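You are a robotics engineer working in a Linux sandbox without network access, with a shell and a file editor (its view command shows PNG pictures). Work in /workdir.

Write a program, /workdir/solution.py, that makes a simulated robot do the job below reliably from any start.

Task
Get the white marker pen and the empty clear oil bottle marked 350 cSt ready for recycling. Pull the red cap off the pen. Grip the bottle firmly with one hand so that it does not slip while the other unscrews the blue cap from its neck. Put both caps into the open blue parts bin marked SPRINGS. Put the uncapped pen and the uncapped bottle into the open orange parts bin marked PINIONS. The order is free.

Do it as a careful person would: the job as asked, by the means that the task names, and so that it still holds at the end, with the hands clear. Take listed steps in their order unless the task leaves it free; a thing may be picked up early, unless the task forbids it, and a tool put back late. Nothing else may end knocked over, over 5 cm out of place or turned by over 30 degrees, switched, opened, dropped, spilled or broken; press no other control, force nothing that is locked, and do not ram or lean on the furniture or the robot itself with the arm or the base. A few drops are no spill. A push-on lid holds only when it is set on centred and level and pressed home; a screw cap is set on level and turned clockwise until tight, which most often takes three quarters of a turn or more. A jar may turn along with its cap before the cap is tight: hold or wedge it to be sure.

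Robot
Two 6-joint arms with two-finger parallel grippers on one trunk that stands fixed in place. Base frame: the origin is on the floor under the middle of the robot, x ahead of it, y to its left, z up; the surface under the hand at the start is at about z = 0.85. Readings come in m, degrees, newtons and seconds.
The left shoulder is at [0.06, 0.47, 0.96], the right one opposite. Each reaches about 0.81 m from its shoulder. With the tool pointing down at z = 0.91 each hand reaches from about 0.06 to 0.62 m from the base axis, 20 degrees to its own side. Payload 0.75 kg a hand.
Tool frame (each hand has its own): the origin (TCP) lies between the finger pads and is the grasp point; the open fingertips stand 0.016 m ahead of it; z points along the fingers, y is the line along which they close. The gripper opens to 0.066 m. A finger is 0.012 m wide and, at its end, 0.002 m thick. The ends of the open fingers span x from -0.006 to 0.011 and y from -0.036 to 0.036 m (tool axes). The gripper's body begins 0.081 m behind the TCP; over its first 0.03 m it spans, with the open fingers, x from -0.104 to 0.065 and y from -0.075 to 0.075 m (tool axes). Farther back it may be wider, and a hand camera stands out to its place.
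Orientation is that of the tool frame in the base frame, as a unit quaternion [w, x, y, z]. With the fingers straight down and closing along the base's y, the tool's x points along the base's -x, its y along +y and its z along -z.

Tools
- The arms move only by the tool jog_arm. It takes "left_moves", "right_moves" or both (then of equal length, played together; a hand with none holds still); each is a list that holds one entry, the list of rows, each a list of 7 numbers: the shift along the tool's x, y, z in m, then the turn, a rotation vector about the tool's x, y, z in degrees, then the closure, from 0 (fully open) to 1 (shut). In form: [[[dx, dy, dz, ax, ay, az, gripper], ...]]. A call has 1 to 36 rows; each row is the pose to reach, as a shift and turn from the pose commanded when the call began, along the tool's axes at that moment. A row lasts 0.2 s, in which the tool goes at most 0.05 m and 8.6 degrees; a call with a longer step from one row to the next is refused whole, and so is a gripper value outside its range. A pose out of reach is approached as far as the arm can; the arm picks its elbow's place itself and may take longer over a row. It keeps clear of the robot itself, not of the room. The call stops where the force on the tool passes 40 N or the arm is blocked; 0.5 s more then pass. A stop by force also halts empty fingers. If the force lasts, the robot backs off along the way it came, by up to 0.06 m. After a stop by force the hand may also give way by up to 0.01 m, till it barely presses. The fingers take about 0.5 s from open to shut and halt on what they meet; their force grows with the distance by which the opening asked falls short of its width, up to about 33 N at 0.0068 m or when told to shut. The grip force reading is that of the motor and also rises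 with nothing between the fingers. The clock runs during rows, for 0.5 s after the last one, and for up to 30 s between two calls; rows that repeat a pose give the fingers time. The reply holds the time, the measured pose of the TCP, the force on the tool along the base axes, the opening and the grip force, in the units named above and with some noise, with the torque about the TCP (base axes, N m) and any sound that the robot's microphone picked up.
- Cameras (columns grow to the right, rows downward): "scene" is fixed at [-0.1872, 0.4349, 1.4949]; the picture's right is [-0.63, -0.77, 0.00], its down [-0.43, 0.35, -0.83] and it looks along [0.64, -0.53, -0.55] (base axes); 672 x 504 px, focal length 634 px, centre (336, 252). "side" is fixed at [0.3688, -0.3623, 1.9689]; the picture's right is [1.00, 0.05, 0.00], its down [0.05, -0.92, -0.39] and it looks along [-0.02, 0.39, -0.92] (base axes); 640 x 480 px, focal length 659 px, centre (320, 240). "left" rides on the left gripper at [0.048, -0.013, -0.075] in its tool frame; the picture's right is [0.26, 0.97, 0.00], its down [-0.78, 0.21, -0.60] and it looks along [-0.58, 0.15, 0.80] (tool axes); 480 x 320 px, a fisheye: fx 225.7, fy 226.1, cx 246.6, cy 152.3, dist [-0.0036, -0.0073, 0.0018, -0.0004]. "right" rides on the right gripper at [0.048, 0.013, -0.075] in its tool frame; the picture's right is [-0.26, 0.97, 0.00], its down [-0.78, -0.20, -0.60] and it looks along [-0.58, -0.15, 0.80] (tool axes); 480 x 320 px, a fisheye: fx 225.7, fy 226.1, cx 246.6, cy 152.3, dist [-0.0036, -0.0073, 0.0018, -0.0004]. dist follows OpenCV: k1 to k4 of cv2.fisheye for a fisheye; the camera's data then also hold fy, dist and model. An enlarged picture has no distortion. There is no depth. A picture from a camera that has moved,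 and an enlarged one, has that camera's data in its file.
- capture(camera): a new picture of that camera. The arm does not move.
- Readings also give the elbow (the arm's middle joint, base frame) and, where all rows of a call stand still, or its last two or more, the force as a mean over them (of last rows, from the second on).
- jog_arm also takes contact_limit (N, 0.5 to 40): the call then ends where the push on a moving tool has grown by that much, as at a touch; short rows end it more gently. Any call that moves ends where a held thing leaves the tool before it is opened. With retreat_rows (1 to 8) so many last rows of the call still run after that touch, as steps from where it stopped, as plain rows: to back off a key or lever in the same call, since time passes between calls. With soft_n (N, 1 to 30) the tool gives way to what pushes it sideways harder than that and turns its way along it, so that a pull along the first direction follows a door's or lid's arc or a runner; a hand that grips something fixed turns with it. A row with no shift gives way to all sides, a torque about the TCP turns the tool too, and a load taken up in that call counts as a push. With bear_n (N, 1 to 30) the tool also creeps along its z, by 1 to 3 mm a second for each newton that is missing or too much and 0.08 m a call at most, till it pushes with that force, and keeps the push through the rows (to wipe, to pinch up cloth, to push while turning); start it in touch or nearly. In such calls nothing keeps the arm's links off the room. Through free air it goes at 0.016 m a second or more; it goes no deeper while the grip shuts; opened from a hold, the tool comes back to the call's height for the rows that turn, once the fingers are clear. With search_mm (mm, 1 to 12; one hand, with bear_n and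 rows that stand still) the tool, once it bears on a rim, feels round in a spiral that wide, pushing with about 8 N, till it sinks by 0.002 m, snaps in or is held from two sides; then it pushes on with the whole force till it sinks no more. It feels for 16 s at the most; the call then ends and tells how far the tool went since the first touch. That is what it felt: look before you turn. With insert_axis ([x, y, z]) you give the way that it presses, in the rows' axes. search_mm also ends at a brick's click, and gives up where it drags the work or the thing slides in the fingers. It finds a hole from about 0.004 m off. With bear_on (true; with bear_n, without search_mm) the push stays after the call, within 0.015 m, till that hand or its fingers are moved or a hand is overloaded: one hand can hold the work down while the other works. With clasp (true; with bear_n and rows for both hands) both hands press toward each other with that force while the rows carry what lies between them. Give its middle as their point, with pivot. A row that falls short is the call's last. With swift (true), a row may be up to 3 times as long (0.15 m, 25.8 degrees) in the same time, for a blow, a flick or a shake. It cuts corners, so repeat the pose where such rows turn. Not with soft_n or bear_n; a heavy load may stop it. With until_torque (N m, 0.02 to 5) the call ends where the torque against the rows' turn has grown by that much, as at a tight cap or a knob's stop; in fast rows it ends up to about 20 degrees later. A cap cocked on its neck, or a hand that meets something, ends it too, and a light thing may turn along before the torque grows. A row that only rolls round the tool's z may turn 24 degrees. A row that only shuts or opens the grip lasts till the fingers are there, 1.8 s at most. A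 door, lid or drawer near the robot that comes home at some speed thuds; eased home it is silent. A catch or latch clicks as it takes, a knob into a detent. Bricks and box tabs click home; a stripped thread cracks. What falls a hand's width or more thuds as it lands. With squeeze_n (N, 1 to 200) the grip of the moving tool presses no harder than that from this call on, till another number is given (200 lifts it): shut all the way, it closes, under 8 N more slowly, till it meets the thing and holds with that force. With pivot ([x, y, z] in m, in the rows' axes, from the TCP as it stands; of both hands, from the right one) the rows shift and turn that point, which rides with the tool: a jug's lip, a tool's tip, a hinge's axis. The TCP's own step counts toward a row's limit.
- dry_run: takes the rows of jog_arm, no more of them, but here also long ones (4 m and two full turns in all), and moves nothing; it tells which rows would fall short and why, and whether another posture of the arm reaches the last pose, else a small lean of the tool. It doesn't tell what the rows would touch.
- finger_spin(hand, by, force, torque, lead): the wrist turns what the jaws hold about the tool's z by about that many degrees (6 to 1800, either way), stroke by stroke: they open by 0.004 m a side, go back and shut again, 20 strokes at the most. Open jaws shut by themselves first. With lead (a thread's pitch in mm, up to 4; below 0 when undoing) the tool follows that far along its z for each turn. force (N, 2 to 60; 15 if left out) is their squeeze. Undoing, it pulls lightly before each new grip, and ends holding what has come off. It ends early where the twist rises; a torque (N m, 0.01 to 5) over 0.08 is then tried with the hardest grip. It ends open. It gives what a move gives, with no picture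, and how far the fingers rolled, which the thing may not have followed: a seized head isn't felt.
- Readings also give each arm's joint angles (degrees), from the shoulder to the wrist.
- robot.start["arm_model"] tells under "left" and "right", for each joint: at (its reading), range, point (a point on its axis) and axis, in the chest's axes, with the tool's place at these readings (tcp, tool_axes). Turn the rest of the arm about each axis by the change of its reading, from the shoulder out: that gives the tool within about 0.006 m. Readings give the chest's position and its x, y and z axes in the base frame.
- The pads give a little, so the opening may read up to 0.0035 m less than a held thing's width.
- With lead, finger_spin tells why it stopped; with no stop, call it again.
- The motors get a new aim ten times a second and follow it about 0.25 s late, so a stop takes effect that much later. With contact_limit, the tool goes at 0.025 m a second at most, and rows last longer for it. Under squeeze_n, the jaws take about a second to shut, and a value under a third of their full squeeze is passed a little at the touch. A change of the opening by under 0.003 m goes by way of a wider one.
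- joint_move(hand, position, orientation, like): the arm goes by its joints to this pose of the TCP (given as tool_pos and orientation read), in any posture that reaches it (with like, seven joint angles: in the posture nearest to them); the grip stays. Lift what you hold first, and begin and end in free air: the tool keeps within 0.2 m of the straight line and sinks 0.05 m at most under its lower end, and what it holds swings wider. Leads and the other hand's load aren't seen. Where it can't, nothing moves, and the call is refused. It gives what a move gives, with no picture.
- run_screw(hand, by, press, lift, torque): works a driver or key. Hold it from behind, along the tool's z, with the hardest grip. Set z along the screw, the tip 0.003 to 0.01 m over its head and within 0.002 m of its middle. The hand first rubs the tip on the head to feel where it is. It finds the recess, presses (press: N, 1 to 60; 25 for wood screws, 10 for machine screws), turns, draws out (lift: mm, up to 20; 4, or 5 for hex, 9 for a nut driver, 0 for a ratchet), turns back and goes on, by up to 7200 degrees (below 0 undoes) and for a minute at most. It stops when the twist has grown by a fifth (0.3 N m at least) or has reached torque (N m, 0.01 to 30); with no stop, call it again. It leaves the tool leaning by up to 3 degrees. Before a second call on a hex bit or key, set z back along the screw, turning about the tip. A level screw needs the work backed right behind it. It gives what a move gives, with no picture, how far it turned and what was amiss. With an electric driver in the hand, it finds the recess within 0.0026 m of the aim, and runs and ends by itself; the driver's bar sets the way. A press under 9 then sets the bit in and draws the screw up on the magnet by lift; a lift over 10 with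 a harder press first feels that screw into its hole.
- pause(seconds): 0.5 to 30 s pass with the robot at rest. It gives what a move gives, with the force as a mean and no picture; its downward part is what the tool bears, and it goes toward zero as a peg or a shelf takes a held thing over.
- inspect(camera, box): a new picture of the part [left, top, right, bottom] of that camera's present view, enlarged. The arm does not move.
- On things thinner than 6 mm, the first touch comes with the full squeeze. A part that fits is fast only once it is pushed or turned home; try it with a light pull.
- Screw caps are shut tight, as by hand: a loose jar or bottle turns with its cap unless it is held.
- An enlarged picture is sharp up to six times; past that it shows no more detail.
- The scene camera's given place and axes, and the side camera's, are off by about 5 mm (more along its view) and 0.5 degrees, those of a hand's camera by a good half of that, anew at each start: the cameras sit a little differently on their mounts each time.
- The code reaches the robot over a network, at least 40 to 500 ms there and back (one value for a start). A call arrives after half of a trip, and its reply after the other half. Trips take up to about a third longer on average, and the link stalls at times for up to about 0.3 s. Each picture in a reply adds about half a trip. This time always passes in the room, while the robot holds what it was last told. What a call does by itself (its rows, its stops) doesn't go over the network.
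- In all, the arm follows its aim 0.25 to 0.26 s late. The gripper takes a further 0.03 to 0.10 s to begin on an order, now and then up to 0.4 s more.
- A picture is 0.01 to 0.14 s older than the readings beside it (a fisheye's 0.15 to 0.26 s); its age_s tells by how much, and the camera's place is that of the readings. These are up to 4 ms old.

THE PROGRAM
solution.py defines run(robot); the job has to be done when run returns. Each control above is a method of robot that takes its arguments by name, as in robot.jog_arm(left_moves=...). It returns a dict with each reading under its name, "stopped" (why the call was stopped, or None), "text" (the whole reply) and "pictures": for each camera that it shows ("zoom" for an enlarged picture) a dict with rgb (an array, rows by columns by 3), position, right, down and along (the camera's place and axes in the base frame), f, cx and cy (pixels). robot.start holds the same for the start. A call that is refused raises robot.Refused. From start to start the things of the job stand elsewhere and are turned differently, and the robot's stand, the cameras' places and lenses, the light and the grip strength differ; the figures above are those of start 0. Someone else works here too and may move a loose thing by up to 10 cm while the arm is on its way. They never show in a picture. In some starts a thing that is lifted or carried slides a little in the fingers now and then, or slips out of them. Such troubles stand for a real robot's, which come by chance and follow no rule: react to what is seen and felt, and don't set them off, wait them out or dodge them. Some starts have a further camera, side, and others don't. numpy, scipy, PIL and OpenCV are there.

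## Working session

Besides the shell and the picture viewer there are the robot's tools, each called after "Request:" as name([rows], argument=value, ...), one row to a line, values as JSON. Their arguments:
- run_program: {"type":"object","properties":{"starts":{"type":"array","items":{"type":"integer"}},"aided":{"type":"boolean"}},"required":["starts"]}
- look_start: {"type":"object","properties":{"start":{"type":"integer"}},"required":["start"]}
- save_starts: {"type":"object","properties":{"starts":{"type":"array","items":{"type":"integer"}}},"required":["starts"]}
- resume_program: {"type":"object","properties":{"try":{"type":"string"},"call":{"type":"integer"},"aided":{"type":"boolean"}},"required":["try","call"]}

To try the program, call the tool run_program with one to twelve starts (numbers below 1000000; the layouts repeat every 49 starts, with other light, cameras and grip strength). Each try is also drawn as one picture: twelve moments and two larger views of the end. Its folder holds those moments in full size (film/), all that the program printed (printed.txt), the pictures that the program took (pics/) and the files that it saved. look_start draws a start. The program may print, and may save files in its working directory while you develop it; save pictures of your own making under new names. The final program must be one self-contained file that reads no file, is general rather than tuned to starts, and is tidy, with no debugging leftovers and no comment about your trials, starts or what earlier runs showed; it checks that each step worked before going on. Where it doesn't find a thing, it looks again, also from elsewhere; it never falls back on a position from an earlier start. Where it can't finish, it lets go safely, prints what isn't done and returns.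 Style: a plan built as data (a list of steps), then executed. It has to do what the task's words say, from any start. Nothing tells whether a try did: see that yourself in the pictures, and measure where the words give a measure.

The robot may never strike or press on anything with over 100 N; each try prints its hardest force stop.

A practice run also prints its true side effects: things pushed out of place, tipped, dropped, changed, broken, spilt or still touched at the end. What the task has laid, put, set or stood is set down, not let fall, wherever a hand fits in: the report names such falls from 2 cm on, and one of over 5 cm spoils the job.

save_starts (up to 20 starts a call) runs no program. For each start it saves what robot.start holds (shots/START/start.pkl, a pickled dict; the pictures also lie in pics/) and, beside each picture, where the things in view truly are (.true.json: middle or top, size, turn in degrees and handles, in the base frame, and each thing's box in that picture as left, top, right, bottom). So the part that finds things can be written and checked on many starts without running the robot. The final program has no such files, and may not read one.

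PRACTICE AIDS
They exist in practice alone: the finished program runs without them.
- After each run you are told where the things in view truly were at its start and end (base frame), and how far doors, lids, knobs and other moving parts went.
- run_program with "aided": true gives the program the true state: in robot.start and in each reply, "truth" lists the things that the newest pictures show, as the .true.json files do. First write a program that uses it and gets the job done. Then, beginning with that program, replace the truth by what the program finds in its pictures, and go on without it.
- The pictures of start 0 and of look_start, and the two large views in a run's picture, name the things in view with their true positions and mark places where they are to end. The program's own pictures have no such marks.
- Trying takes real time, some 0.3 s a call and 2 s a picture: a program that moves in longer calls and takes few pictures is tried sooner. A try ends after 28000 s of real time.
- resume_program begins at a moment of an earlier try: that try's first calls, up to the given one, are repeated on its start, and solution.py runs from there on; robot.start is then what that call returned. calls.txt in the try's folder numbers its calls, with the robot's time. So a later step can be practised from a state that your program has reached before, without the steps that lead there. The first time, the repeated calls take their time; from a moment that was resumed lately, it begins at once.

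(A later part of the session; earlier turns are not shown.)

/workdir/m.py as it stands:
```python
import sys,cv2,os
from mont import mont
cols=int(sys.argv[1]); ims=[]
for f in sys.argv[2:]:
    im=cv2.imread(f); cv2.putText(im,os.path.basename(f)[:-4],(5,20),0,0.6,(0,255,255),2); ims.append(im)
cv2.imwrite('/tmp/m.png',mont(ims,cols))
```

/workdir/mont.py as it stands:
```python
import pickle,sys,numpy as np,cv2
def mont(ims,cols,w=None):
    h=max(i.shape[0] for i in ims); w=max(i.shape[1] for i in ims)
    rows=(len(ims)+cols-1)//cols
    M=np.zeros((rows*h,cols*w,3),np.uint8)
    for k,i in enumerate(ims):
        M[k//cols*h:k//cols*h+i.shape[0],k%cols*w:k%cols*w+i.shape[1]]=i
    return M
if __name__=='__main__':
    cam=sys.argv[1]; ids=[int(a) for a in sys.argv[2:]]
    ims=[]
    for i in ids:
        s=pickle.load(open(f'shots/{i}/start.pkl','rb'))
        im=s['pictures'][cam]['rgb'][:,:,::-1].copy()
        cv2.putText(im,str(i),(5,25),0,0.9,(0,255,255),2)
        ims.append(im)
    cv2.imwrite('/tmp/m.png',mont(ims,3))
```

```bash
cd /workdir && python3 - <<'E'
import pickle,numpy as np
np.set_printoptions(precision=1,suppress=True,linewidth=170)
log,lag=pickle.load(open('/workdir/runs/012_start0/log.pkl','rb'))
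ax=np.array([.1,-.87,.49]); r0=log[0][2]
for i,(n,k,r,st) in enumerate(log):
    if n!='jog_arm': continue
    T={t['name']:np.array(t['centre']) for t in r['truth']}
    row=k['right_moves'][0][-1]
    print(i,'dz %5.1f rz %4.0f g %.1f'%(row[2]*1000,row[5],row[6]),'R',(np.array(r['right_tool_pos'])-r0['right_tool_pos'])*1000,'L',(np.array(r['left_tool_pos'])-r0['left_tool_pos'])*1000,'F %.0f %.0f'%(ax@r['right_ft_force'],ax@r['left_ft_force']),(T['oil bottle cap']-T['damper oil bottle'])*1000) if i<34 else 0
E
python3 m.py 2 runs/012_start0/pics/*zoom.png
```

```text
0 dz   0.0 rz  -45 g 1.0 R [0. 0. 0.] L [0. 0. 0.] F 10 -4 [  5. -44.  25.]
1 dz   0.0 rz  -45 g 1.0 R [ 0.  -0.2  0. ] L [ 0.1  0.4 -0.1] F 7 -4 [  4. -45.  26.]
2 dz -14.0 rz   -0 g 1.0 R [-2.4 -4.6 -2.4] L [-3.1 -4.3 -2.5] F -17 -1 [  5. -45.  25.]
3 dz  14.0 rz    0 g 1.0 R [ 0.2 -1.  -2.2] L [ 0.  -0.6 -2.4] F 19 -3 [  5. -45.  25.]
4 dz   0.0 rz    0 g 0.4 R [ 0.2 -0.7  0. ] L [ 0.  -0.7 -2.4] F 7 -2 [  5. -45.  25.]
5 dz   0.0 rz  120 g 0.4 R [ 0.5  0.3 -0.6] L [-0.2 -1.  -2.4] F 8 -2 [  5. -44.  25.]
6 dz   0.0 rz    0 g 1.0 R [ 0.9  0.1 -1. ] L [-0.3 -1.  -2.4] F 14 -2 [  5. -44.  26.]
7 dz   0.0 rz  -60 g 1.0 R [-0.2  1.  -1.4] L [ 0.3  0.6 -3.1] F 4 -3 [  5. -45.  26.]
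8 dz   0.0 rz  -60 g 1.0 R [-0.2  0.8 -2.9] L [ 1.5  1.7 -3.6] F 15 -2 [  5. -46.  26.]
9 dz -14.0 rz   -0 g 1.0 R [-4.4 -5.3 -2.2] L [-2.9 -4.  -3. ] F -18 2 [  5. -46.  25.]
10 dz  14.0 rz   -0 g 1.0 R [-1.3 -1.1 -2.7] L [ 0.6  0.  -3.2] F 18 -1 [  5. -46.  26.]
11 dz   0.0 rz    0 g 0.4 R [ 0.  -0.2 -1.8] L [-0.1 -1.  -3.3] F 7 -0 [  5. -45.  26.]
12 dz   0.0 rz  120 g 0.4 R [ 0.1  0.2 -2.2] L [-0.3 -1.3 -3.4] F -2 -1 [  5. -46.  26.]
13 dz   0.0 rz    0 g 1.0 R [ 0.4 -0.1 -2.6] L [-0.5 -1.5 -3.4] F 8 -2 [  4. -46.  26.]
14 dz   0.0 rz  -60 g 1.0 R [-0.6  0.3 -2.2] L [ 0.  -0.7 -3.7] F 4 -0 [  5. -47.  26.]
15 dz   0.0 rz  -60 g 1.0 R [ 0.2  1.1 -3.2] L [ 1.1  0.8 -3.6] F -3 -2 [  5. -46.  26.]
16 dz -14.0 rz    0 g 1.0 R [-3.  -4.5 -5.4] L [-1.7 -2.6 -3.6] F -18 -0 [  4. -49.  24.]
17 dz  14.0 rz    0 g 1.0 R [-0.1 -0.2 -4.2] L [ 1.3  0.7 -3.8] F 19 -0 [  5. -47.  25.]
18 dz   0.0 rz    0 g 0.4 R [-0.3  0.5 -1.2] L [ 0.  -0.8 -3.6] F 14 -1 [  5. -47.  25.]
19 dz   0.0 rz  120 g 0.4 R [ 0.   0.7 -2. ] L [-0.2 -1.1 -3.6] F 1 -0 [  5. -47.  25.]
20 dz   0.0 rz    0 g 1.0 R [ 0.2  0.1 -3.3] L [-0.5 -1.5 -3.6] F 8 -1 [  5. -47.  26.]
21 dz   0.0 rz  -60 g 1.0 R [-0.9  0.5 -3. ] L [-0.1 -1.  -3.7] F 6 -1 [  5. -47.  26.]
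22 dz   0.0 rz  -60 g 1.0 R [-0.8  0.5 -4.5] L [ 0.7 -0.1 -3.6] F 20 -0 [  5. -47.  26.]
23 dz -14.0 rz    0 g 1.0 R [-4.  -4.2 -6.1] L [-2.3 -3.7 -3.9] F -19 1 [  5. -49.  25.]
24 dz  14.0 rz   -0 g 1.0 R [-0.7 -1.9 -4.7] L [ 0.6 -0.7 -3.8] F 20 -2 [  5. -49.  26.]
25 dz   0.0 rz    0 g 0.4 R [-0.1 -0.7 -1.9] L [ 0.1 -1.2 -3.8] F 16 -1 [  3. -50.  26.]
26 dz   0.0 rz  120 g 0.4 R [ 0.6  0.2 -1. ] L [-0.1 -1.3 -3.7] F 9 -1 [  4. -50.  25.]
27 dz   0.0 rz    0 g 1.0 R [ 1.5 -0.3 -1.8] L [-0.4 -1.5 -3.6] F 5 -0 [  3. -50.  26.]
28 dz   0.0 rz  -60 g 1.0 R [-1.   0.8 -1.7] L [ 0.4 -0.6 -4.2] F -4 -1 [  5. -50.  26.]
29 dz  -0.0 rz  -60 g 1.0 R [-1.8  1.2 -3.8] L [ 1.5  0.9 -4.2] F 11 -1 [  7. -48.  27.]
30 dz -14.0 rz    0 g 1.0 R [-5.  -4.5 -6.2] L [-1.7 -3.  -3.9] F -17 1 [  7. -50.  24.]
31 dz  14.0 rz   -0 g 1.0 R [-0.2 -0.8 -4.7] L [ 2.4  1.8 -4.2] F 20 -2 [  8. -51.  26.]
32 dz   0.0 rz    0 g 0.4 R [ 0.3 -0.3 -4.4] L [ 0.  -1.1 -4. ] F 9 -1 [  7. -50.  24.]
33 dz   0.0 rz  120 g 0.4 R [ 0.4  0.3 -5.1] L [-0.2 -1.4 -4. ] F 8 -0 [  7. -51.  23.]
```

View /tmp/m.png

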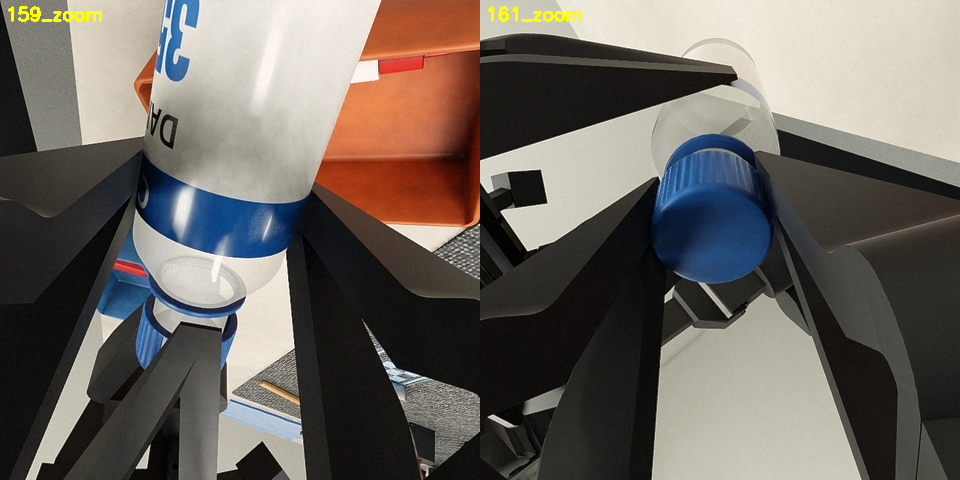

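```bash
cd /workdir && ls -la . src dev && wc -l src/*.py dev/*.py && cat build.py && cat src/a_geometry.py
```

```text
.:
total 60
drwxr-xr-x  9 agent agent 4096 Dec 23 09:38 .
drwxr-xr-x 22 root  root  4096 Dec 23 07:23 ..
drwxr-xr-x  2 agent agent 4096 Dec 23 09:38 __pycache__
-rw-r--r--  1 agent agent  239 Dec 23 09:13 build.py
-rw-r--r--  1 agent agent 1079 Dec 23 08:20 chk.py
drwxr-xr-x  3 agent agent 4096 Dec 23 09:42 dev
-rw-r--r--  1 agent agent  240 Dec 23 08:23 m.py
-rw-r--r--  1 agent agent  665 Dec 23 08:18 mont.py
drwxr-xr-x  2 agent agent 4096 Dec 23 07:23 pics
drwxr-xr-x 12 agent agent 4096 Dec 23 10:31 runs
drwxr-xr-x 51 agent agent 4096 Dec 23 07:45 shots
-rw-r--r--  1 agent agent 1342 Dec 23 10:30 solution.py
drwxr-xr-x  2 agent agent 4096 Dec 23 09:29 src
drwxr-xr-x  3 agent agent 4096 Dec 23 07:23 start0
-rw-r--r--  1 agent agent  810 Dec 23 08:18 survey.py

dev:
total 156
drwxr-xr-x 3 agent agent  4096 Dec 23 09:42 .
drwxr-xr-x 9 agent agent  4096 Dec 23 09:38 ..
drwxr-xr-x 2 agent agent  4096 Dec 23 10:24 __pycache__
-rw-r--r-- 1 agent agent  1381 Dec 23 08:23 binshape.py
-rw-r--r-- 1 agent agent  1294 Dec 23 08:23 col.py
-rw-r--r-- 1 agent agent  1885 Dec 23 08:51 errfit.py
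-rw-r--r-- 1 agent agent  2279 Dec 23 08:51 errfit2.py
-rw-r--r-- 1 agent agent  1204 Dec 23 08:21 exp.py
-rw-r--r-- 1 agent agent  1329 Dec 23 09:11 fric.py
-rw-r--r-- 1 agent agent  1093 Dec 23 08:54 handshape.py
-rw-r--r-- 1 agent agent  5075 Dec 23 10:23 harness.py
-rw-r--r-- 1 agent agent  2722 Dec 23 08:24 kin.py
-rw-r--r-- 1 agent agent 56217 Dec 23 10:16 main.py
-rw-r--r-- 1 agent agent   560 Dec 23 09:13 t1.py
-rw-r--r-- 1 agent agent   840 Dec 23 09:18 t2.py
-rw-r--r-- 1 agent agent  2749 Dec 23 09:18 t3.py
-rw-r--r-- 1 agent agent  2428 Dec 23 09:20 t4.py
-rw-r--r-- 1 agent agent  1719 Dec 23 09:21 t5.py
-rw-r--r-- 1 agent agent  2709 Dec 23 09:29 t6.py
-rw-r--r-- 1 agent agent   512 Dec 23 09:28 t7.py
-rw-r--r-- 1 agent agent  1538 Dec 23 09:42 t8.py
-rw-r--r-- 1 agent agent  1023 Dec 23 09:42 t9.py
-rw-r--r-- 1 agent agent   776 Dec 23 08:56 tips.py
-rw-r--r-- 1 agent agent  1441 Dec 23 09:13 tools.py
-rw-r--r-- 1 agent agent  3157 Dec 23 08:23 vis.py

src:
total 80
drwxr-xr-x 2 agent agent  4096 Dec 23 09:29 .
drwxr-xr-x 9 agent agent  4096 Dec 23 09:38 ..
-rw-r--r-- 1 agent agent 12552 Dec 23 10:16 a_geometry.py
-rw-r--r-- 1 agent agent  7001 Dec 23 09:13 b_vision.py
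-rw-r--r-- 1 agent agent 12295 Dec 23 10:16 c_world.py
-rw-r--r-- 1 agent agent 13837 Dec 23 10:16 e_plan.py
-rw-r--r-- 1 agent agent  4679 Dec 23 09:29 f_motion.py
-rw-r--r-- 1 agent agent  5853 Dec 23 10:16 g_job.py
   312 src/a_geometry.py
   138 src/b_vision.py
   260 src/c_world.py
   296 src/e_plan.py
   102 src/f_motion.py
   128 src/g_job.py
    23 dev/binshape.py
    23 dev/col.py
    31 dev/errfit.py
    38 dev/errfit2.py
    23 dev/exp.py
    23 dev/fric.py
    15 dev/handshape.py
    76 dev/harness.py
    51 dev/kin.py
  1236 dev/main.py
    11 dev/t1.py
    16 dev/t2.py
    45 dev/t3.py
    40 dev/t4.py
    26 dev/t5.py
    40 dev/t6.py
    10 dev/t7.py
    22 dev/t8.py
    18 dev/t9.py
    15 dev/tips.py
    25 dev/tools.py
    55 dev/vis.py
  3098 total
import glob,sys
src=''.join(open(f).read() for f in sorted(glob.glob('/workdir/src/*.py'))).rstrip()+'\n'
open('/workdir/dev/main.py','w').write(src)
if len(sys.argv)>1 and sys.argv[1]=='final': open('/workdir/solution.py','w').write(src)
"""Uncap a marker pen and an oil bottle and sort the four parts into two bins.

The pictures feed one estimate that holds the places of the things together
with the errors of the arms' joints and of the cameras.  Grasps, two-handed
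poses, set-downs and the ways between them are chosen against that estimate.
Units are metres and radians, in the base frame unless said otherwise.
"""
import functools
import itertools
from collections import namedtuple

import cv2
import numpy as np
from scipy.spatial import ConvexHull
from scipy.spatial.transform import Rotation

TABLE = 0.85
HANDS = ("left", "right")
X, Y, Z = np.eye(3)
DEG = np.pi / 180


class Trouble(Exception):
    """A step did not go as planned."""


def other(hand):
    return HANDS[hand == "left"]


# ---------------------------------------------------------------- geometry

def norm(v):
    return np.linalg.norm(v, axis=-1)


def unit(v):
    return v / (norm(v)[..., None] + 1e-12)


def turn(vector):
    """Rotation matrix of a rotation vector."""
    return cv2.Rodrigues(np.asarray(vector, float))[0]


def turn_of(matrix):
    return Rotation.from_matrix(matrix).as_rotvec()


def heading(angle):
    return np.array([np.cos(angle), np.sin(angle), 0.0])


def axes(z, x=None):
    """Axes with the given z, and with x as near as can be to the given one."""
    z = unit(np.asarray(z, float))
    if x is None:
        x = np.eye(3)[np.argmin(abs(z))]
    x = unit(x - z * (x @ z))
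    return np.column_stack([x, np.cross(z, x), z])


class Pose:
    """A place and axes.  pose(points) maps points, a @ b chains two poses."""

    def __init__(self, p=(0, 0, 0), R=np.eye(3)):
        self.p, self.R = np.array(p, float), np.array(R, float)

    def __call__(self, points):
        return np.asarray(points) @ self.R.T + self.p

    def __matmul__(self, other):
        return Pose(self(other.p), self.R @ other.R)

    def inverse(self):
        return Pose(-self.p @ self.R, self.R.T)

    def local(self, points):
        return (np.asarray(points) - self.p) @ self.R

    def shifted(self, by):
        return Pose(self.p + by, self.R)

    def toward(self, other, share):
        return Pose(self.p + share * (other.p - self.p),
                    self.R @ turn(share * turn_of(self.R.T @ other.R)))

    def apart(self, other):
        """Distance and angle to another pose."""
        return norm(other.p - self.p), norm(turn_of(self.R.T @ other.R))

    def twists(self):
        """Motions (velocity at the origin, spin) along and about the own axes."""
        spin = np.vstack([np.cross(self.p, self.R.T).T, self.R])
        return np.hstack([np.vstack([self.R, np.zeros((3, 3))]), spin])


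class Solid:
    """The convex hull of some points."""

    def __init__(self, points):
        self.points = np.asarray(points, float)
        self.planes = np.unique(ConvexHull(self.points).equations.round(6), axis=0)

    def distance(self, points):
        """A lower bound of each point's distance, below 0 inside."""
        return (points @ self.planes[:, :3].T + self.planes[:, 3]).max(axis=-1)

    def hides(self, eye, points, margin):
        """Which points lie behind the solid, grown by margin, as seen from eye."""
        rate = (points - eye) @ self.planes[:, :3].T
        rate[abs(rate) < 1e-9] = 1e-9
        cut = (margin - self.planes[:, :3] @ eye - self.planes[:, 3]) / rate
        enter = np.where(rate < 0, cut, 0).max(axis=1).clip(0)
        leave = np.where(rate > 0, cut, np.inf).min(axis=1)
        return enter < np.minimum(leave, 1 - 0.002 / norm(points - eye))


def box(xs, ys, zs):
    return np.array(list(itertools.product(xs, ys, zs)), float)


def rings(*profile, count=12):
    """Points of a body of revolution about z, from (radius, z) pairs."""
    a = np.arange(count) * 2 * np.pi / count
    return np.vstack([np.column_stack([r * np.cos(a), r * np.sin(a), np.full(count, z)])
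                      for r, z in profile])


def rounded_box(half_x, half_y, radius, zs):
    a = np.linspace(0, np.pi / 2, 5)
    corner = np.column_stack([half_x - radius * (1 - np.cos(a)), half_y - radius * (1 - np.sin(a))])
    return np.array([[sx * x, sy * y, z] for x, y in corner
                     for sx in (-1, 1) for sy in (-1, 1) for z in zs])


def filled(points, spacing):
    """The points, and more along the edges of their convex hull."""
    edges = {tuple(sorted(pair)) for face in ConvexHull(points).simplices
             for pair in itertools.combinations(face, 2)}
    lines = [np.linspace(points[i], points[j], int(norm(points[i] - points[j]) / spacing) + 2)
             for i, j in edges]
    lines = np.vstack(lines)
    return lines[np.unique((lines / spacing).round(), axis=0, return_index=True)[1]]


# ------------------------------------------------------------------- robot

JOINTS = [0, 1, 3, 4, 5, 6]
OPEN = 0.066
TIP = 0.016


class Arm:
    """Kinematics of one arm: waist, shoulder, elbow and a three-joint wrist."""

    def __init__(self, model, chest):
        points = np.array(model["point"]) + chest
        self.shoulder = points[1]
        self.upper, self.fore = norm(points[3] - points[1]), norm(points[5] - points[3])
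        self.hand = norm(np.array(model["tcp"]) + chest - points[5])
        self.sign = np.sign(model["axis"][0][2])
        self.low, self.high = np.array(model["range"])[JOINTS].T * DEG
        between = np.arccos(unit(points[3] - points[1]) @ unit(points[5] - points[3]))
        self.bend = model["at"][3] * DEG - between

    def chain(self, q):
        """The tool's pose, and a point on and the axis of each joint."""
        waist = turn(Z * self.sign * q[0])
        elbow = self.shoulder + waist @ turn(Y * (q[1] + self.bend))[:, 2] * self.upper
        fore = waist @ turn(Y * (q[1] + q[2])) @ turn(Z * self.sign * q[3])
        wrist = elbow + fore[:, 2] * self.fore
        R = fore @ turn(Y * q[4]) @ turn(Z * self.sign * q[5])
        points = np.array([self.shoulder, self.shoulder, elbow, wrist, wrist, wrist])
        spins = np.array([self.sign * Z, waist[:, 1], waist[:, 1],
                          self.sign * fore[:, 2], fore[:, 1], self.sign * R[:, 2]])
        return Pose(wrist + R[:, 2] * self.hand, R), points, spins

    def pose(self, q):
        return self.chain(q)[0]

    def angles(self, pose):
        """Joint angles for a pose (elbow up, wrist bent forward), limits aside."""
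        d = pose.p - self.hand * pose.R[:, 2] - self.shoulder
        cosine = (d @ d - self.upper ** 2 - self.fore ** 2) / (2 * self.upper * self.fore)
        fold = np.arccos(np.clip(cosine, -1, 1))
        swing = np.arctan2(d[1], d[0])
        lean = np.arctan2(norm(d[:2]), d[2]) - np.arctan2(
            self.fore * np.sin(fold), self.upper + self.fore * np.cos(fold))
        W = (turn(Z * swing) @ turn(Y * (lean + fold))).T @ pose.R
        return np.array([self.sign * swing, lean - self.bend, fold + self.bend,
                         self.sign * np.arctan2(W[1, 2], W[0, 2]),
                         np.arccos(np.clip(W[2, 2], -1, 1)),
                         self.sign * np.arctan2(W[2, 1], -W[2, 0])])

    def slack(self, q):
        """How far the posture is from joint limits, full stretch and a straight wrist."""
        return min((q - self.low).min() - 7 * DEG, (self.high - q).min() - 7 * DEG,
                   q[2] - self.bend - 22 * DEG, 150 * DEG - q[2], q[4] - 18 * DEG,
                   150 * DEG - abs(q[3]))


def finger_section(side, behind, inner, outer, xs):
    return box(xs, [side * inner, side * outer], [TIP - behind])


def finger_solids(side):
    """The wedge and the base of a finger, with the jaws shut."""
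    end = finger_section(side, 0.0, 0.0, 0.0018, (-0.0012, 0.0085))
    waist = finger_section(side, 0.043, 0.0039, 0.0193, (-0.0163, 0.0175))
    knuckle = finger_section(side, 0.066, 0.005, 0.027, (-0.027, 0.026))
    root = finger_section(side, 0.088, 0.0065, 0.027, (-0.02, 0.02))
    return Solid(np.vstack([end, waist])), Solid(np.vstack([waist, knuckle, root]))


FINGERS = {side: finger_solids(side) for side in (-1, 1)}
HOUSING = [(-0.103, -0.093), (-0.115, -0.117), (-0.072, -0.138), (-0.06, -0.112)]
PALM = [Solid(points) for points in (
    box((-0.02, 0.02), (-0.076, 0.076), (-0.072, -0.098)),
    np.vstack([box((-0.034, 0.034), (-0.03, 0.03), (-0.093, -0.099)),
               box((-0.02, 0.02), (-0.076, 0.076), (-0.093, -0.099))]),
    np.array([[x, y, z] for x, z in HOUSING for y in (-0.025, 0.025)]),
    box((-0.07, -0.03), (-0.018, 0.018), (-0.11, -0.135)),
    box((-0.038, 0.02), (-0.02, 0.02), (-0.084, -0.134)),
    rings((0.03, -0.126), (0.042, -0.135), (0.042, -0.16), (0.036, -0.225), count=8))]
LENS = {hand: Solid(np.array([[x, side * y, z] for y in (0.002, 0.026) for x, z in (
    (0.02, -0.083), (0.02, -0.09), (0.054, -0.091), (0.066, -0.081), (0.057, -0.068))]))
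    for hand, side in zip(HANDS, (-1, 1))}
LINK = Solid(rings((0.034, -0.02), (0.034, 0.33), count=8))


def hand_solids(hand, pose, opening):
    """(solid, pose) pairs of a hand: the two wedges first, the hand's camera last."""
    jaws = {side: pose @ Pose(Y * side * opening / 2) for side in FINGERS}
    return ([(FINGERS[side][k], jaws[side]) for k in (0, 1) for side in FINGERS]
            + [(solid, pose) for solid in PALM + [LENS[hand]]])


def link_solids(arm, q):
    shoulder, _, elbow, wrist = arm.chain(q)[1][:4]
    return [(LINK, Pose(a, axes(b - a))) for a, b in ((shoulder, elbow), (elbow, wrist))]


# ------------------------------------------------------------------ things

# A coloured piece of a thing.  A band is a label's stripe, seen on its near side only.
Patch = namedtuple("Patch", "colour points band", defaults=[False])

BINS = ("blue bin", "orange bin")
BIN_HALF = np.array([0.0475, 0.075, 0.025])
BIN_WALL = 0.0045
BIN_FLOOR = 0.003
PEN_RADIUS = 0.0085
BOTTLE_RADIUS = 0.0183

BIN_SHELL = rounded_box(*BIN_HALF[:2], 0.0045, (-BIN_HALF[2], BIN_HALF[2]))
BIN_WALLS = [box((s * BIN_HALF[0], s * (BIN_HALF[0] - BIN_WALL)), (-BIN_HALF[1], BIN_HALF[1]),
                 (-BIN_HALF[2], BIN_HALF[2])) for s in (-1, 1)]
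BIN_WALLS += [box((-BIN_HALF[0], BIN_HALF[0]), (s * BIN_HALF[1], s * (BIN_HALF[1] - BIN_WALL)),
                  (-BIN_HALF[2], BIN_HALF[2])) for s in (-1, 1)]
BARREL = ((PEN_RADIUS, -0.059), (PEN_RADIUS, 0.031))
NIB = ((0.007, 0.031), (0.002, 0.059))
RED_CAP = ((PEN_RADIUS, -0.022), (PEN_RADIUS, 0.0205), (0.007, 0.022))
FLASK = ((BOTTLE_RADIUS, -0.055), (BOTTLE_RADIUS, 0.028), (0.011, 0.037))
NECK = ((0.011, 0.037), (0.01, 0.055))
STRIPE = ((BOTTLE_RADIUS, 0.005), (BOTTLE_RADIUS, 0.016))
COLLAR = ((0.0115, 0.037), (0.0115, 0.04))
BLUE_CAP = ((0.013, -0.008), (0.013, 0.007), (0.012, 0.008))


class Thing:
    """A thing of the job.  Its pose is in the frame of the hand that holds it, if any.

    The z axis of a round thing runs along it, toward its cap or closed end.
    """

    def __init__(self, name, shapes, patches, cap=None, seat=0.0):
        self.name, self.cap, self.seat = name, cap, seat
        self.own_solids, self.own_patches = [Solid(s) for s in shapes], patches
        self.pose, self.holder = None, None

    def solids(self):
        seated = [(s, Pose(Z * self.seat)) for s in self.cap.own_solids] if self.cap else []
        return [(s, Pose()) for s in self.own_solids] + seated

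    def points(self):
        return np.vstack([place(solid.points) for solid, place in self.solids()])

    def patches(self):
        """What shows in colour; a seated cap merges with a collar of its own colour."""
        if not self.cap:
            return self.own_patches
        top = self.cap.own_patches[0]
        collars = [p.points for p in self.own_patches if p.colour == top.colour == "blue" and not p.band]
        return ([Patch(top.colour, np.vstack([top.points + Z * self.seat] + collars))]
                + [p for p in self.own_patches if p.band])


def make_things():
    def smooth(profile):
        return rings(*profile, count=32)

    red = Thing("red cap", [rings(*RED_CAP)], [Patch("red", smooth(RED_CAP))])
    blue = Thing("blue cap", [rings(*BLUE_CAP)], [Patch("blue", smooth(BLUE_CAP))])
    return {thing.name: thing for thing in (
        Thing("blue bin", BIN_WALLS, [Patch("blue", BIN_SHELL)]),
        Thing("orange bin", BIN_WALLS, [Patch("orange", BIN_SHELL)]),
        Thing("pen", [rings(*BARREL), rings(*NIB)], [], red, 0.053),
        Thing("bottle", [rings(*FLASK), rings(*NECK)],
              [Patch("blue", smooth(STRIPE), True), Patch("blue", smooth(COLLAR))], blue, 0.05),
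        red, blue)}
```

```bash
cd /workdir && cat src/b_vision.py src/c_world.py
```

```text
# ---------------------------------------------------------------- pictures

HUES = {"red": (-18, 8.5), "orange": (8.5, 30), "blue": (197, 232)}


def sample(image, pixels):
    flat = pixels.reshape(len(pixels), -1, 2).astype(np.float32)
    values = cv2.remap(image, flat, None, cv2.INTER_LINEAR, borderMode=cv2.BORDER_REPLICATE)
    return values.reshape(pixels.shape[:-1] + image.shape[2:])


def picture_pose(picture):
    R = np.column_stack([picture["right"], picture["down"], picture["along"]])
    return Pose(picture["position"], Rotation.from_matrix(R).as_matrix())


class View:
    """One picture with its lens and colour maps; eye is the camera's estimated pose."""

    def __init__(self, camera, picture):
        self.camera = camera
        self.given = self.eye = picture_pose(picture)
        self.f = np.array([picture["f"], picture.get("fy", picture["f"])])
        self.centre = np.array([picture["cx"], picture["cy"]]) - 0.5
        self.dist = picture["dist"] if picture.get("model") == "fisheye" else None
        self.rgb = np.asarray(picture["rgb"], np.float32)
        self.size = np.array(self.rgb.shape[1::-1])
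        r, g, b = self.rgb.transpose(2, 0, 1)
        self.grey = (r + g + b) / 3
        self.chroma = np.dstack([r - g, b - (r + g) / 2])
        hue = (cv2.cvtColor(self.rgb / 255, cv2.COLOR_RGB2HSV)[..., 0] + 60) % 360 - 60
        vivid = np.ptp(self.rgb, axis=2) / (self.rgb.max(axis=2) + 40)
        self.masks = {colour: ((hue > low) & (hue <= high)
                               & (vivid > (0.17 if colour == "blue" else 0.27))).astype(np.float32)
                      for colour, (low, high) in HUES.items()}

    def bent(self, angle):
        return 1 + sum(k * angle ** (2 * i + 2) for i, k in enumerate(self.dist))

    def project(self, points):
        d = self.eye.local(points)
        if self.dist is None:
            return self.centre + self.f * d[..., :2] / d[..., 2:].clip(1e-3)
        angle = np.arctan2(norm(d[..., :2]), d[..., 2])
        return self.centre + self.f * unit(d[..., :2]) * (angle * self.bent(angle))[..., None]

    def ray(self, pixel):
        m = (np.asarray(pixel) - self.centre) / self.f
        if self.dist is None:
            return self.eye.R @ unit(np.append(m, 1))
        angle = norm(m) / self.bent(norm(m) / self.bent(norm(m)))
        return self.eye.R @ np.append(unit(m) * np.sin(angle), np.cos(angle))

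    def at_height(self, pixel, height):
        ray = self.ray(pixel)
        return self.eye.p + ray * (height - self.eye.p[2]) / min(ray[2], -1e-3)

    def scale(self, point):
        """Pixels per metre at a point."""
        return self.f[0] / norm(point - self.eye.p)

    def shows(self, points):
        pixels = self.project(points)
        return (((pixels > 2) & (pixels < self.size - 3)).all(axis=-1)
                & (unit(self.eye.local(points))[..., 2] > 0.5))

    def gradient(self, points, normals):
        """Pixels along each normal per metre that its point moves."""
        base = self.project(points)
        return np.column_stack([((self.project(points + 1e-4 * e) - base) * normals).sum(axis=1)
                                for e in (X, Y, Z)]) / 1e-4

    def outline(self, points, band=False):
        """Points along the border of a patch, and the border's outward normals in the picture."""
        if band:
            starts, ends = self.band_border(points)
        else:
            d = (points - self.eye.p) @ axes(points.mean(axis=0) - self.eye.p)
            flat = (1000 * d[:, :2] / d[:, 2:].clip(1e-3)).astype(np.float32)
            starts = points[cv2.convexHull(flat, returnPoints=False).ravel()]
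            ends = np.roll(starts, -1, axis=0)
        lengths = norm(self.project(ends) - self.project(starts)) + 1e-6
        total = np.cumsum(lengths)
        count = int(np.clip(total[-1] / 2, 24, 120))
        along = (np.arange(count) + 0.5) * total[-1] / count
        k = np.searchsorted(total, along)
        border = ends[k] + (starts[k] - ends[k]) * ((total[k] - along) / lengths[k])[:, None]
        pixels = self.project(border)
        tangents = unit(self.project(border + 1e-3 * (ends[k] - starts[k])) - pixels)
        normals = tangents[:, ::-1] * [1, -1]
        return border, normals * np.sign(((pixels - pixels.mean(axis=0)) * normals).sum())

    def band_border(self, points):
        lower, upper = np.split(points, 2)
        facing = (unit(lower - lower.mean(axis=0)) * unit(self.eye.p - lower)).sum(axis=1)
        width = max(2, int((facing > 0.12).sum()) // 2)
        near = (np.argmax(facing) + np.arange(-width, width + 1)) % len(lower)
        loop = np.vstack([lower[near], upper[near[::-1]]])
        return loop, np.roll(loop, -1, axis=0)

    def edges(self, colour, pixels, normals, reach):
        """Where along each normal the colour ends, and whether it does so within reach."""
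        steps = np.arange(-reach - 2.5, reach + 2.6, 0.5)
        track = pixels[:, None] + normals[:, None] * steps[:, None]
        if colour == "finger":
            tone = sample(self.grey, track)[..., None]
            inner, outer = tone[:, :-10, 0], tone[:, 10:, 0]
            fall = np.where((inner < 130) & (outer > 1.5 * inner + 35), (outer - inner) / 80, 0)
        else:
            tone, mask = sample(self.chroma, track), sample(self.masks[colour], track)
            fall = (mask[:, 1:-9] + mask[:, 3:-7] - mask[:, 7:-3] - mask[:, 9:-1]) / 2
        middle = steps[5:-5]
        best = np.argmax(fall * (1 - 0.2 * (middle / reach) ** 2), axis=1)
        rows = np.arange(len(pixels))[:, None]
        slope = norm(tone[:, 2:] - tone[:, :-2])[rows, best[:, None] + np.arange(9)]
        slope = (slope - 0.4 * slope.max(axis=1, keepdims=True)).clip(0)
        offset = middle[best] + slope @ np.arange(-2, 2.1, 0.5) / (slope.sum(axis=1) + 1e-9)
        return offset, fall[rows[:, 0], best] > 0.55

    def match(self, colour, pixels, normals, radius):
        """The shift within radius at which a border best encloses the colour, and its score."""
        girth = max(1.2, 0.012 * norm(np.diff(pixels, axis=0)).sum())
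        stride = max(1.0, radius / 12)
        grid = np.arange(-int(radius / stride), int(radius / stride) + 1) * stride
        shifts = np.array([s for s in itertools.product(grid, grid) if np.hypot(*s) <= radius])
        girth = max(girth, 0.7 * stride)
        inside = sample(self.masks[colour], shifts[:, None] + pixels - girth * normals)
        outside = sample(self.masks[colour], shifts[:, None] + pixels + 1.3 * girth * normals)
        score = inside.mean(axis=1) - 0.7 * outside.mean(axis=1)
        best = np.argmax(score - 0.05 * norm(shifts) / max(radius, 1))
        return shifts[best], score[best]

    def blobs(self, colour):
        """Centre and area of each region of a colour."""
        _, _, stats, centres = cv2.connectedComponentsWithStats(self.masks[colour].astype(np.uint8))
        return [(c, s[4]) for c, s in zip(centres[1:], stats[1:]) if s[4] >= 8]


# ---------------------------------------------------------------- estimate

JOINT_ERROR = np.array([1.2, 0.5, 0.5, 1.8, 3.0, 2.2]) * DEG
JOINT_DRIFT = np.array([0.15, 0.12, 0.12, 0.3, 0.3, 0.3]) * DEG


def spread(shift, angle):
    """Variances of a pose from its deviations in metres and degrees."""
    return np.diag(np.concatenate([np.ones(3) * shift, np.ones(3) * angle * DEG]) ** 2)


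class World:
    """A Kalman filter over joint errors, camera mounts and the poses of the things."""

    def __init__(self, start):
        chest = np.array(start["chest position"])
        self.arms = {h: Arm(start["arm_model"][h], chest) for h in HANDS}
        self.things = make_things()
        self.cameras = [c for c in start["pictures"] if c not in HANDS]
        self.mounts = {}
        for h in HANDS:
            model = start["arm_model"][h]
            tool = Pose(np.array(model["tcp"]) + chest, axes(*np.array(model["tool_axes"])[[2, 0]]))
            self.mounts[h] = tool.inverse() @ picture_pose(start["pictures"][h])
        priors = {h + " joints": np.diag(JOINT_ERROR ** 2) for h in HANDS}
        priors.update({h: spread(0.0025, 0.3) for h in HANDS})
        priors.update({c: spread(np.array([0.005, 0.005, 0.012]), 0.5) for c in self.cameras})
        self.errors = {name: np.zeros(6) for name in priors}
        priors.update({name: spread(0.1, 10) for name in self.things})
        self.slots = {name: slice(6 * k, 6 * k + 6) for k, name in enumerate(priors)}
        self.P = np.zeros((6 * len(priors), 6 * len(priors)))
        for name, prior in priors.items():
            self.P[self.slots[name], self.slots[name]] = prior
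        self.q, self.opening = {}, {}
        self.front, self.back = np.inf, -np.inf
        self.read(start)

    def read(self, reply):
        for h in HANDS:
            if h + "_tool_pos" in reply:
                w, x, y, z = reply[h + "_orientation"]
                self.set_tool(h, Pose(reply[h + "_tool_pos"], Rotation.from_quat([x, y, z, w]).as_matrix()))
                self.opening[h] = reply[h + "_gripper_width"]

    def set_tool(self, hand, pose):
        q = self.arms[hand].angles(pose)
        moved = min(1.0, abs(q - self.q.get(hand, q)).max() / (30 * DEG))
        self.loosen(hand + " joints", np.diag(JOINT_DRIFT ** 2) * moved)
        self.q[hand] = q

    def loosen(self, name, variance):
        self.P[self.slots[name], self.slots[name]] += variance

    def joints(self, hand):
        return self.q[hand] + self.errors[hand + " joints"]

    def tool(self, hand):
        return self.arms[hand].pose(self.joints(hand))

    def where(self, thing):
        return self.tool(thing.holder) @ thing.pose if thing.holder else thing.pose

    def known(self):
        return [thing for thing in self.things.values() if thing.pose is not None]

    def held(self, hand):
        return next((thing for thing in self.known() if thing.holder == hand), None)

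    def bin_at(self, point):
        """The bin that a point lies in or over."""
        return next((b for b in self.known() if b.name in BINS
                     and (abs(b.pose.local(point)[:2]) < BIN_HALF[:2]).all()), None)

    def floor(self, point):
        return TABLE + (BIN_FLOOR if self.bin_at(point) else 0.0)

    def survey_bench(self):
        """The bench is known to be bare as far forward and back as the things stand on it."""
        xs = np.concatenate([t.pose(t.points())[:, 0] for t in self.known() if not t.holder])
        self.front, self.back = min(self.front, xs.min()), max(self.back, xs.max() + 0.025)

    def put(self, thing, pose, variance, holder=None):
        """Start a thing's estimate anew; pose and variance are in the holder's axes."""
        slot = self.slots[thing.name]
        self.P[slot, :] = self.P[:, slot] = 0
        self.P[slot, slot] = variance
        thing.pose, thing.holder = pose, holder

    def save(self):
        return ({name: e.copy() for name, e in self.errors.items()}, self.P.copy(),
                [(thing, thing.pose, thing.holder) for thing in self.things.values()])

    def restore(self, saved, step=None):
        """Go back to a saved state, changed by step."""
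        errors, P, things = saved
        step = np.zeros(len(P)) if step is None else step
        self.errors = {name: e + step[self.slots[name]] for name, e in errors.items()}
        self.P = P.copy()
        for thing, pose, holder in things:
            d = step[self.slots[thing.name]]
            thing.pose = pose and Pose(pose.p + d[:3], turn(d[3:]) @ pose.R)
            thing.holder = holder

    def view(self, camera, picture):
        view = View(camera, picture)
        if camera in HANDS:
            self.set_tool(camera, view.given @ self.mounts[camera].inverse())
        self.aim(view)
        return view

    def aim(self, view):
        camera, error = view.camera, self.errors[view.camera]
        base = self.tool(camera) @ self.mounts[camera] if camera in HANDS else view.given
        view.eye = base @ Pose(error[:3], turn(error[3:]))

    def sway(self, hand=None, name=None, pose=None):
        """How each unknown moves something that a hand carries, or that has a slot of its own."""
        twists = np.zeros((6, len(self.P)))
        if hand:
            _, points, spins = self.arms[hand].chain(self.joints(hand))
            twists[:, self.slots[hand + " joints"]] = np.hstack([np.cross(points, spins), spins]).T
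        if name:
            twists[:, self.slots[name]] = pose.twists()
        return twists

    def jacobian(self, view, thing, points, normals):
        """Pixels along the normals per unit of each unknown; thing None means the own fingers."""
        hand = view.camera if view.camera in HANDS else None
        if thing is None:
            twists = self.sway(hand)
        else:
            R = self.tool(thing.holder).R if thing.holder else np.eye(3)
            twists = self.sway(thing.holder, thing.name, Pose(self.where(thing).p, R))
        g = view.gradient(points, normals)
        return np.hstack([g, np.cross(points, g)]) @ (twists - self.sway(hand, view.camera, view.eye))

    def screens(self, view, but=None):
        """(solid, pose, margin) of all that may hide something from a camera."""
        found = []
        for h in HANDS:
            solids = hand_solids(h, self.tool(h), self.opening[h])
            if h == view.camera:
                found += [(s, pose, 0.001) for s, pose in solids[:-1]]
            else:
                found += [(s, pose, 0.003) for s, pose in solids + link_solids(self.arms[h], self.joints(h))]
        for thing in self.known():
            if thing is not but:
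                pose = self.where(thing)
                found += [(s, pose @ place, 0.001) for s, place in thing.solids()]
        return found

    @staticmethod
    def in_sight(view, points, screens):
        seen = view.shows(points)
        for solid, pose, margin in screens:
            seen &= ~solid.hides(pose.local(view.eye.p), pose.local(points), margin)
        return seen

    def borders(self, view, thing, pose, screens):
        """Colour, border points, normals and share in sight of each patch of a thing."""
        for patch in thing.patches():
            points = pose(patch.points)
            if not view.shows(points).any():
                continue
            points, normals = view.outline(points, patch.band)
            seen = self.in_sight(view, points, screens)
            if seen.mean() > 0.25:
                yield patch.colour, points[seen], normals[seen], seen.mean()

    def finger_borders(self, view):
        hand = view.camera
        tool = self.tool(hand)
        for solid, pose in hand_solids(hand, tool, self.opening[hand])[:2]:
            points, normals = view.outline(pose(solid.points))
            near_tip = tool.local(points)[:, 2] > TIP - 0.035
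            yield "finger", points[near_tip], normals[near_tip], 1.0

    def search(self, view, thing, screens):
        """Shift of a thing's image from where it is expected, the match's score, share in sight."""
        pose = self.where(thing)
        borders = list(self.borders(view, thing, pose, screens))
        if not borders:
            return None, 0.0, 0.0
        colour = borders[0][0]
        points, normals = (np.vstack([b[k] for b in borders if b[0] == colour]) for k in (1, 2))
        H = self.jacobian(view, thing, np.tile(points.mean(axis=0), (2, 1)), np.eye(2))
        radius = 3 + 3.3 * np.sqrt(np.linalg.eigvalsh(H @ self.P @ H.T)[-1])
        shift, score = view.match(colour, view.project(points), normals, min(radius, 120))
        return shift, score, max(b[3] for b in borders)

    def observe(self, view, things=None):
        """Fit the estimate to a picture.  Gives the things seen, and those plainly not there."""
        self.aim(view)
        starts, missing = {}, set()
        for thing in self.known() if things is None else things:
            shift, score, share = self.search(view, thing, self.screens(view, thing))
            if score > 0.35:
                starts[thing] = shift
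            elif share > 0.6:
                missing.add(thing)
        saved = self.save()
        while True:
            support, surprise = self.fit(view, starts, saved)
            worst = min(support, key=support.get, default=None)
            if worst and support[worst] > 0.5 and max(surprise.values()) > 30:
                worst = max(surprise, key=surprise.get)
            elif not worst or support[worst] > 0.5:
                return set(starts), missing
            del starts[worst]
            missing.add(worst)

    def fit(self, view, starts, saved):
        """Iterated update from the edges of the things in starts.

        Gives for each the share of its border that lies on an edge, and how
        much its own measurements strained the estimate.
        """
        self.restore(saved)
        self.aim(view)
        prior, step = np.linalg.inv(saved[1]), np.zeros(len(self.P))
        own_fingers = view.camera in HANDS and not self.held(view.camera) and self.opening[view.camera] > 0.02
        support, blocks = {}, {}
        for k, reach in enumerate((6, 5, 4, 3, 2, 2)):
            for thing in list(starts) + [None] * own_fingers:
                borders = (self.borders(view, thing, self.where(thing), self.screens(view, thing))
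                           if thing else self.finger_borders(view))
                A, b, hits = np.zeros_like(prior), np.zeros(len(step)), []
                for colour, points, normals, share in borders:
                    shift = starts[thing] if thing and k == 0 else np.zeros(2)
                    scale = view.scale(points.mean(axis=0))
                    span = reach * max(1.0, scale / 1500)
                    offset, found = view.edges(colour, view.project(points) + shift, normals, span)
                    noise = 0.4 + 0.0002 * scale
                    hits.append(found & (abs(offset) < 3 * noise))
                    weight = found / (1 + (offset / max(1.5 * noise, 0.4 * span)) ** 2)
                    weight *= min(1.0, 14 * share / len(points)) / noise ** 2
                    H = self.jacobian(view, thing, points, normals)
                    target = offset + normals @ shift + H @ step
                    # All edges of a patch may lie a little inward or outward together.
                    W = np.diag(weight) - np.outer(weight, weight) / (weight.sum() + 1 / (0.6 * noise) ** 2)
                    A += H.T @ W @ H
                    b += H.T @ W @ target
                blocks[thing] = A, b
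                if thing:
                    support[thing] = np.concatenate(hits).mean() if hits else 0.0
            information = prior + sum(A for A, _ in blocks.values())
            pull = sum((b for _, b in blocks.values()), np.zeros(len(step)))
            step = np.linalg.solve(information, pull)
            self.restore(saved, step)
            self.aim(view)
        self.P = np.linalg.inv(information)
        self.P = (self.P + self.P.T) / 2
        surprise = {}
        for thing in starts:
            A, b = blocks[thing]
            change = step - np.linalg.solve(information - A, pull - b)
            surprise[thing] = change @ (information - A) @ change
        return support, surprise
```

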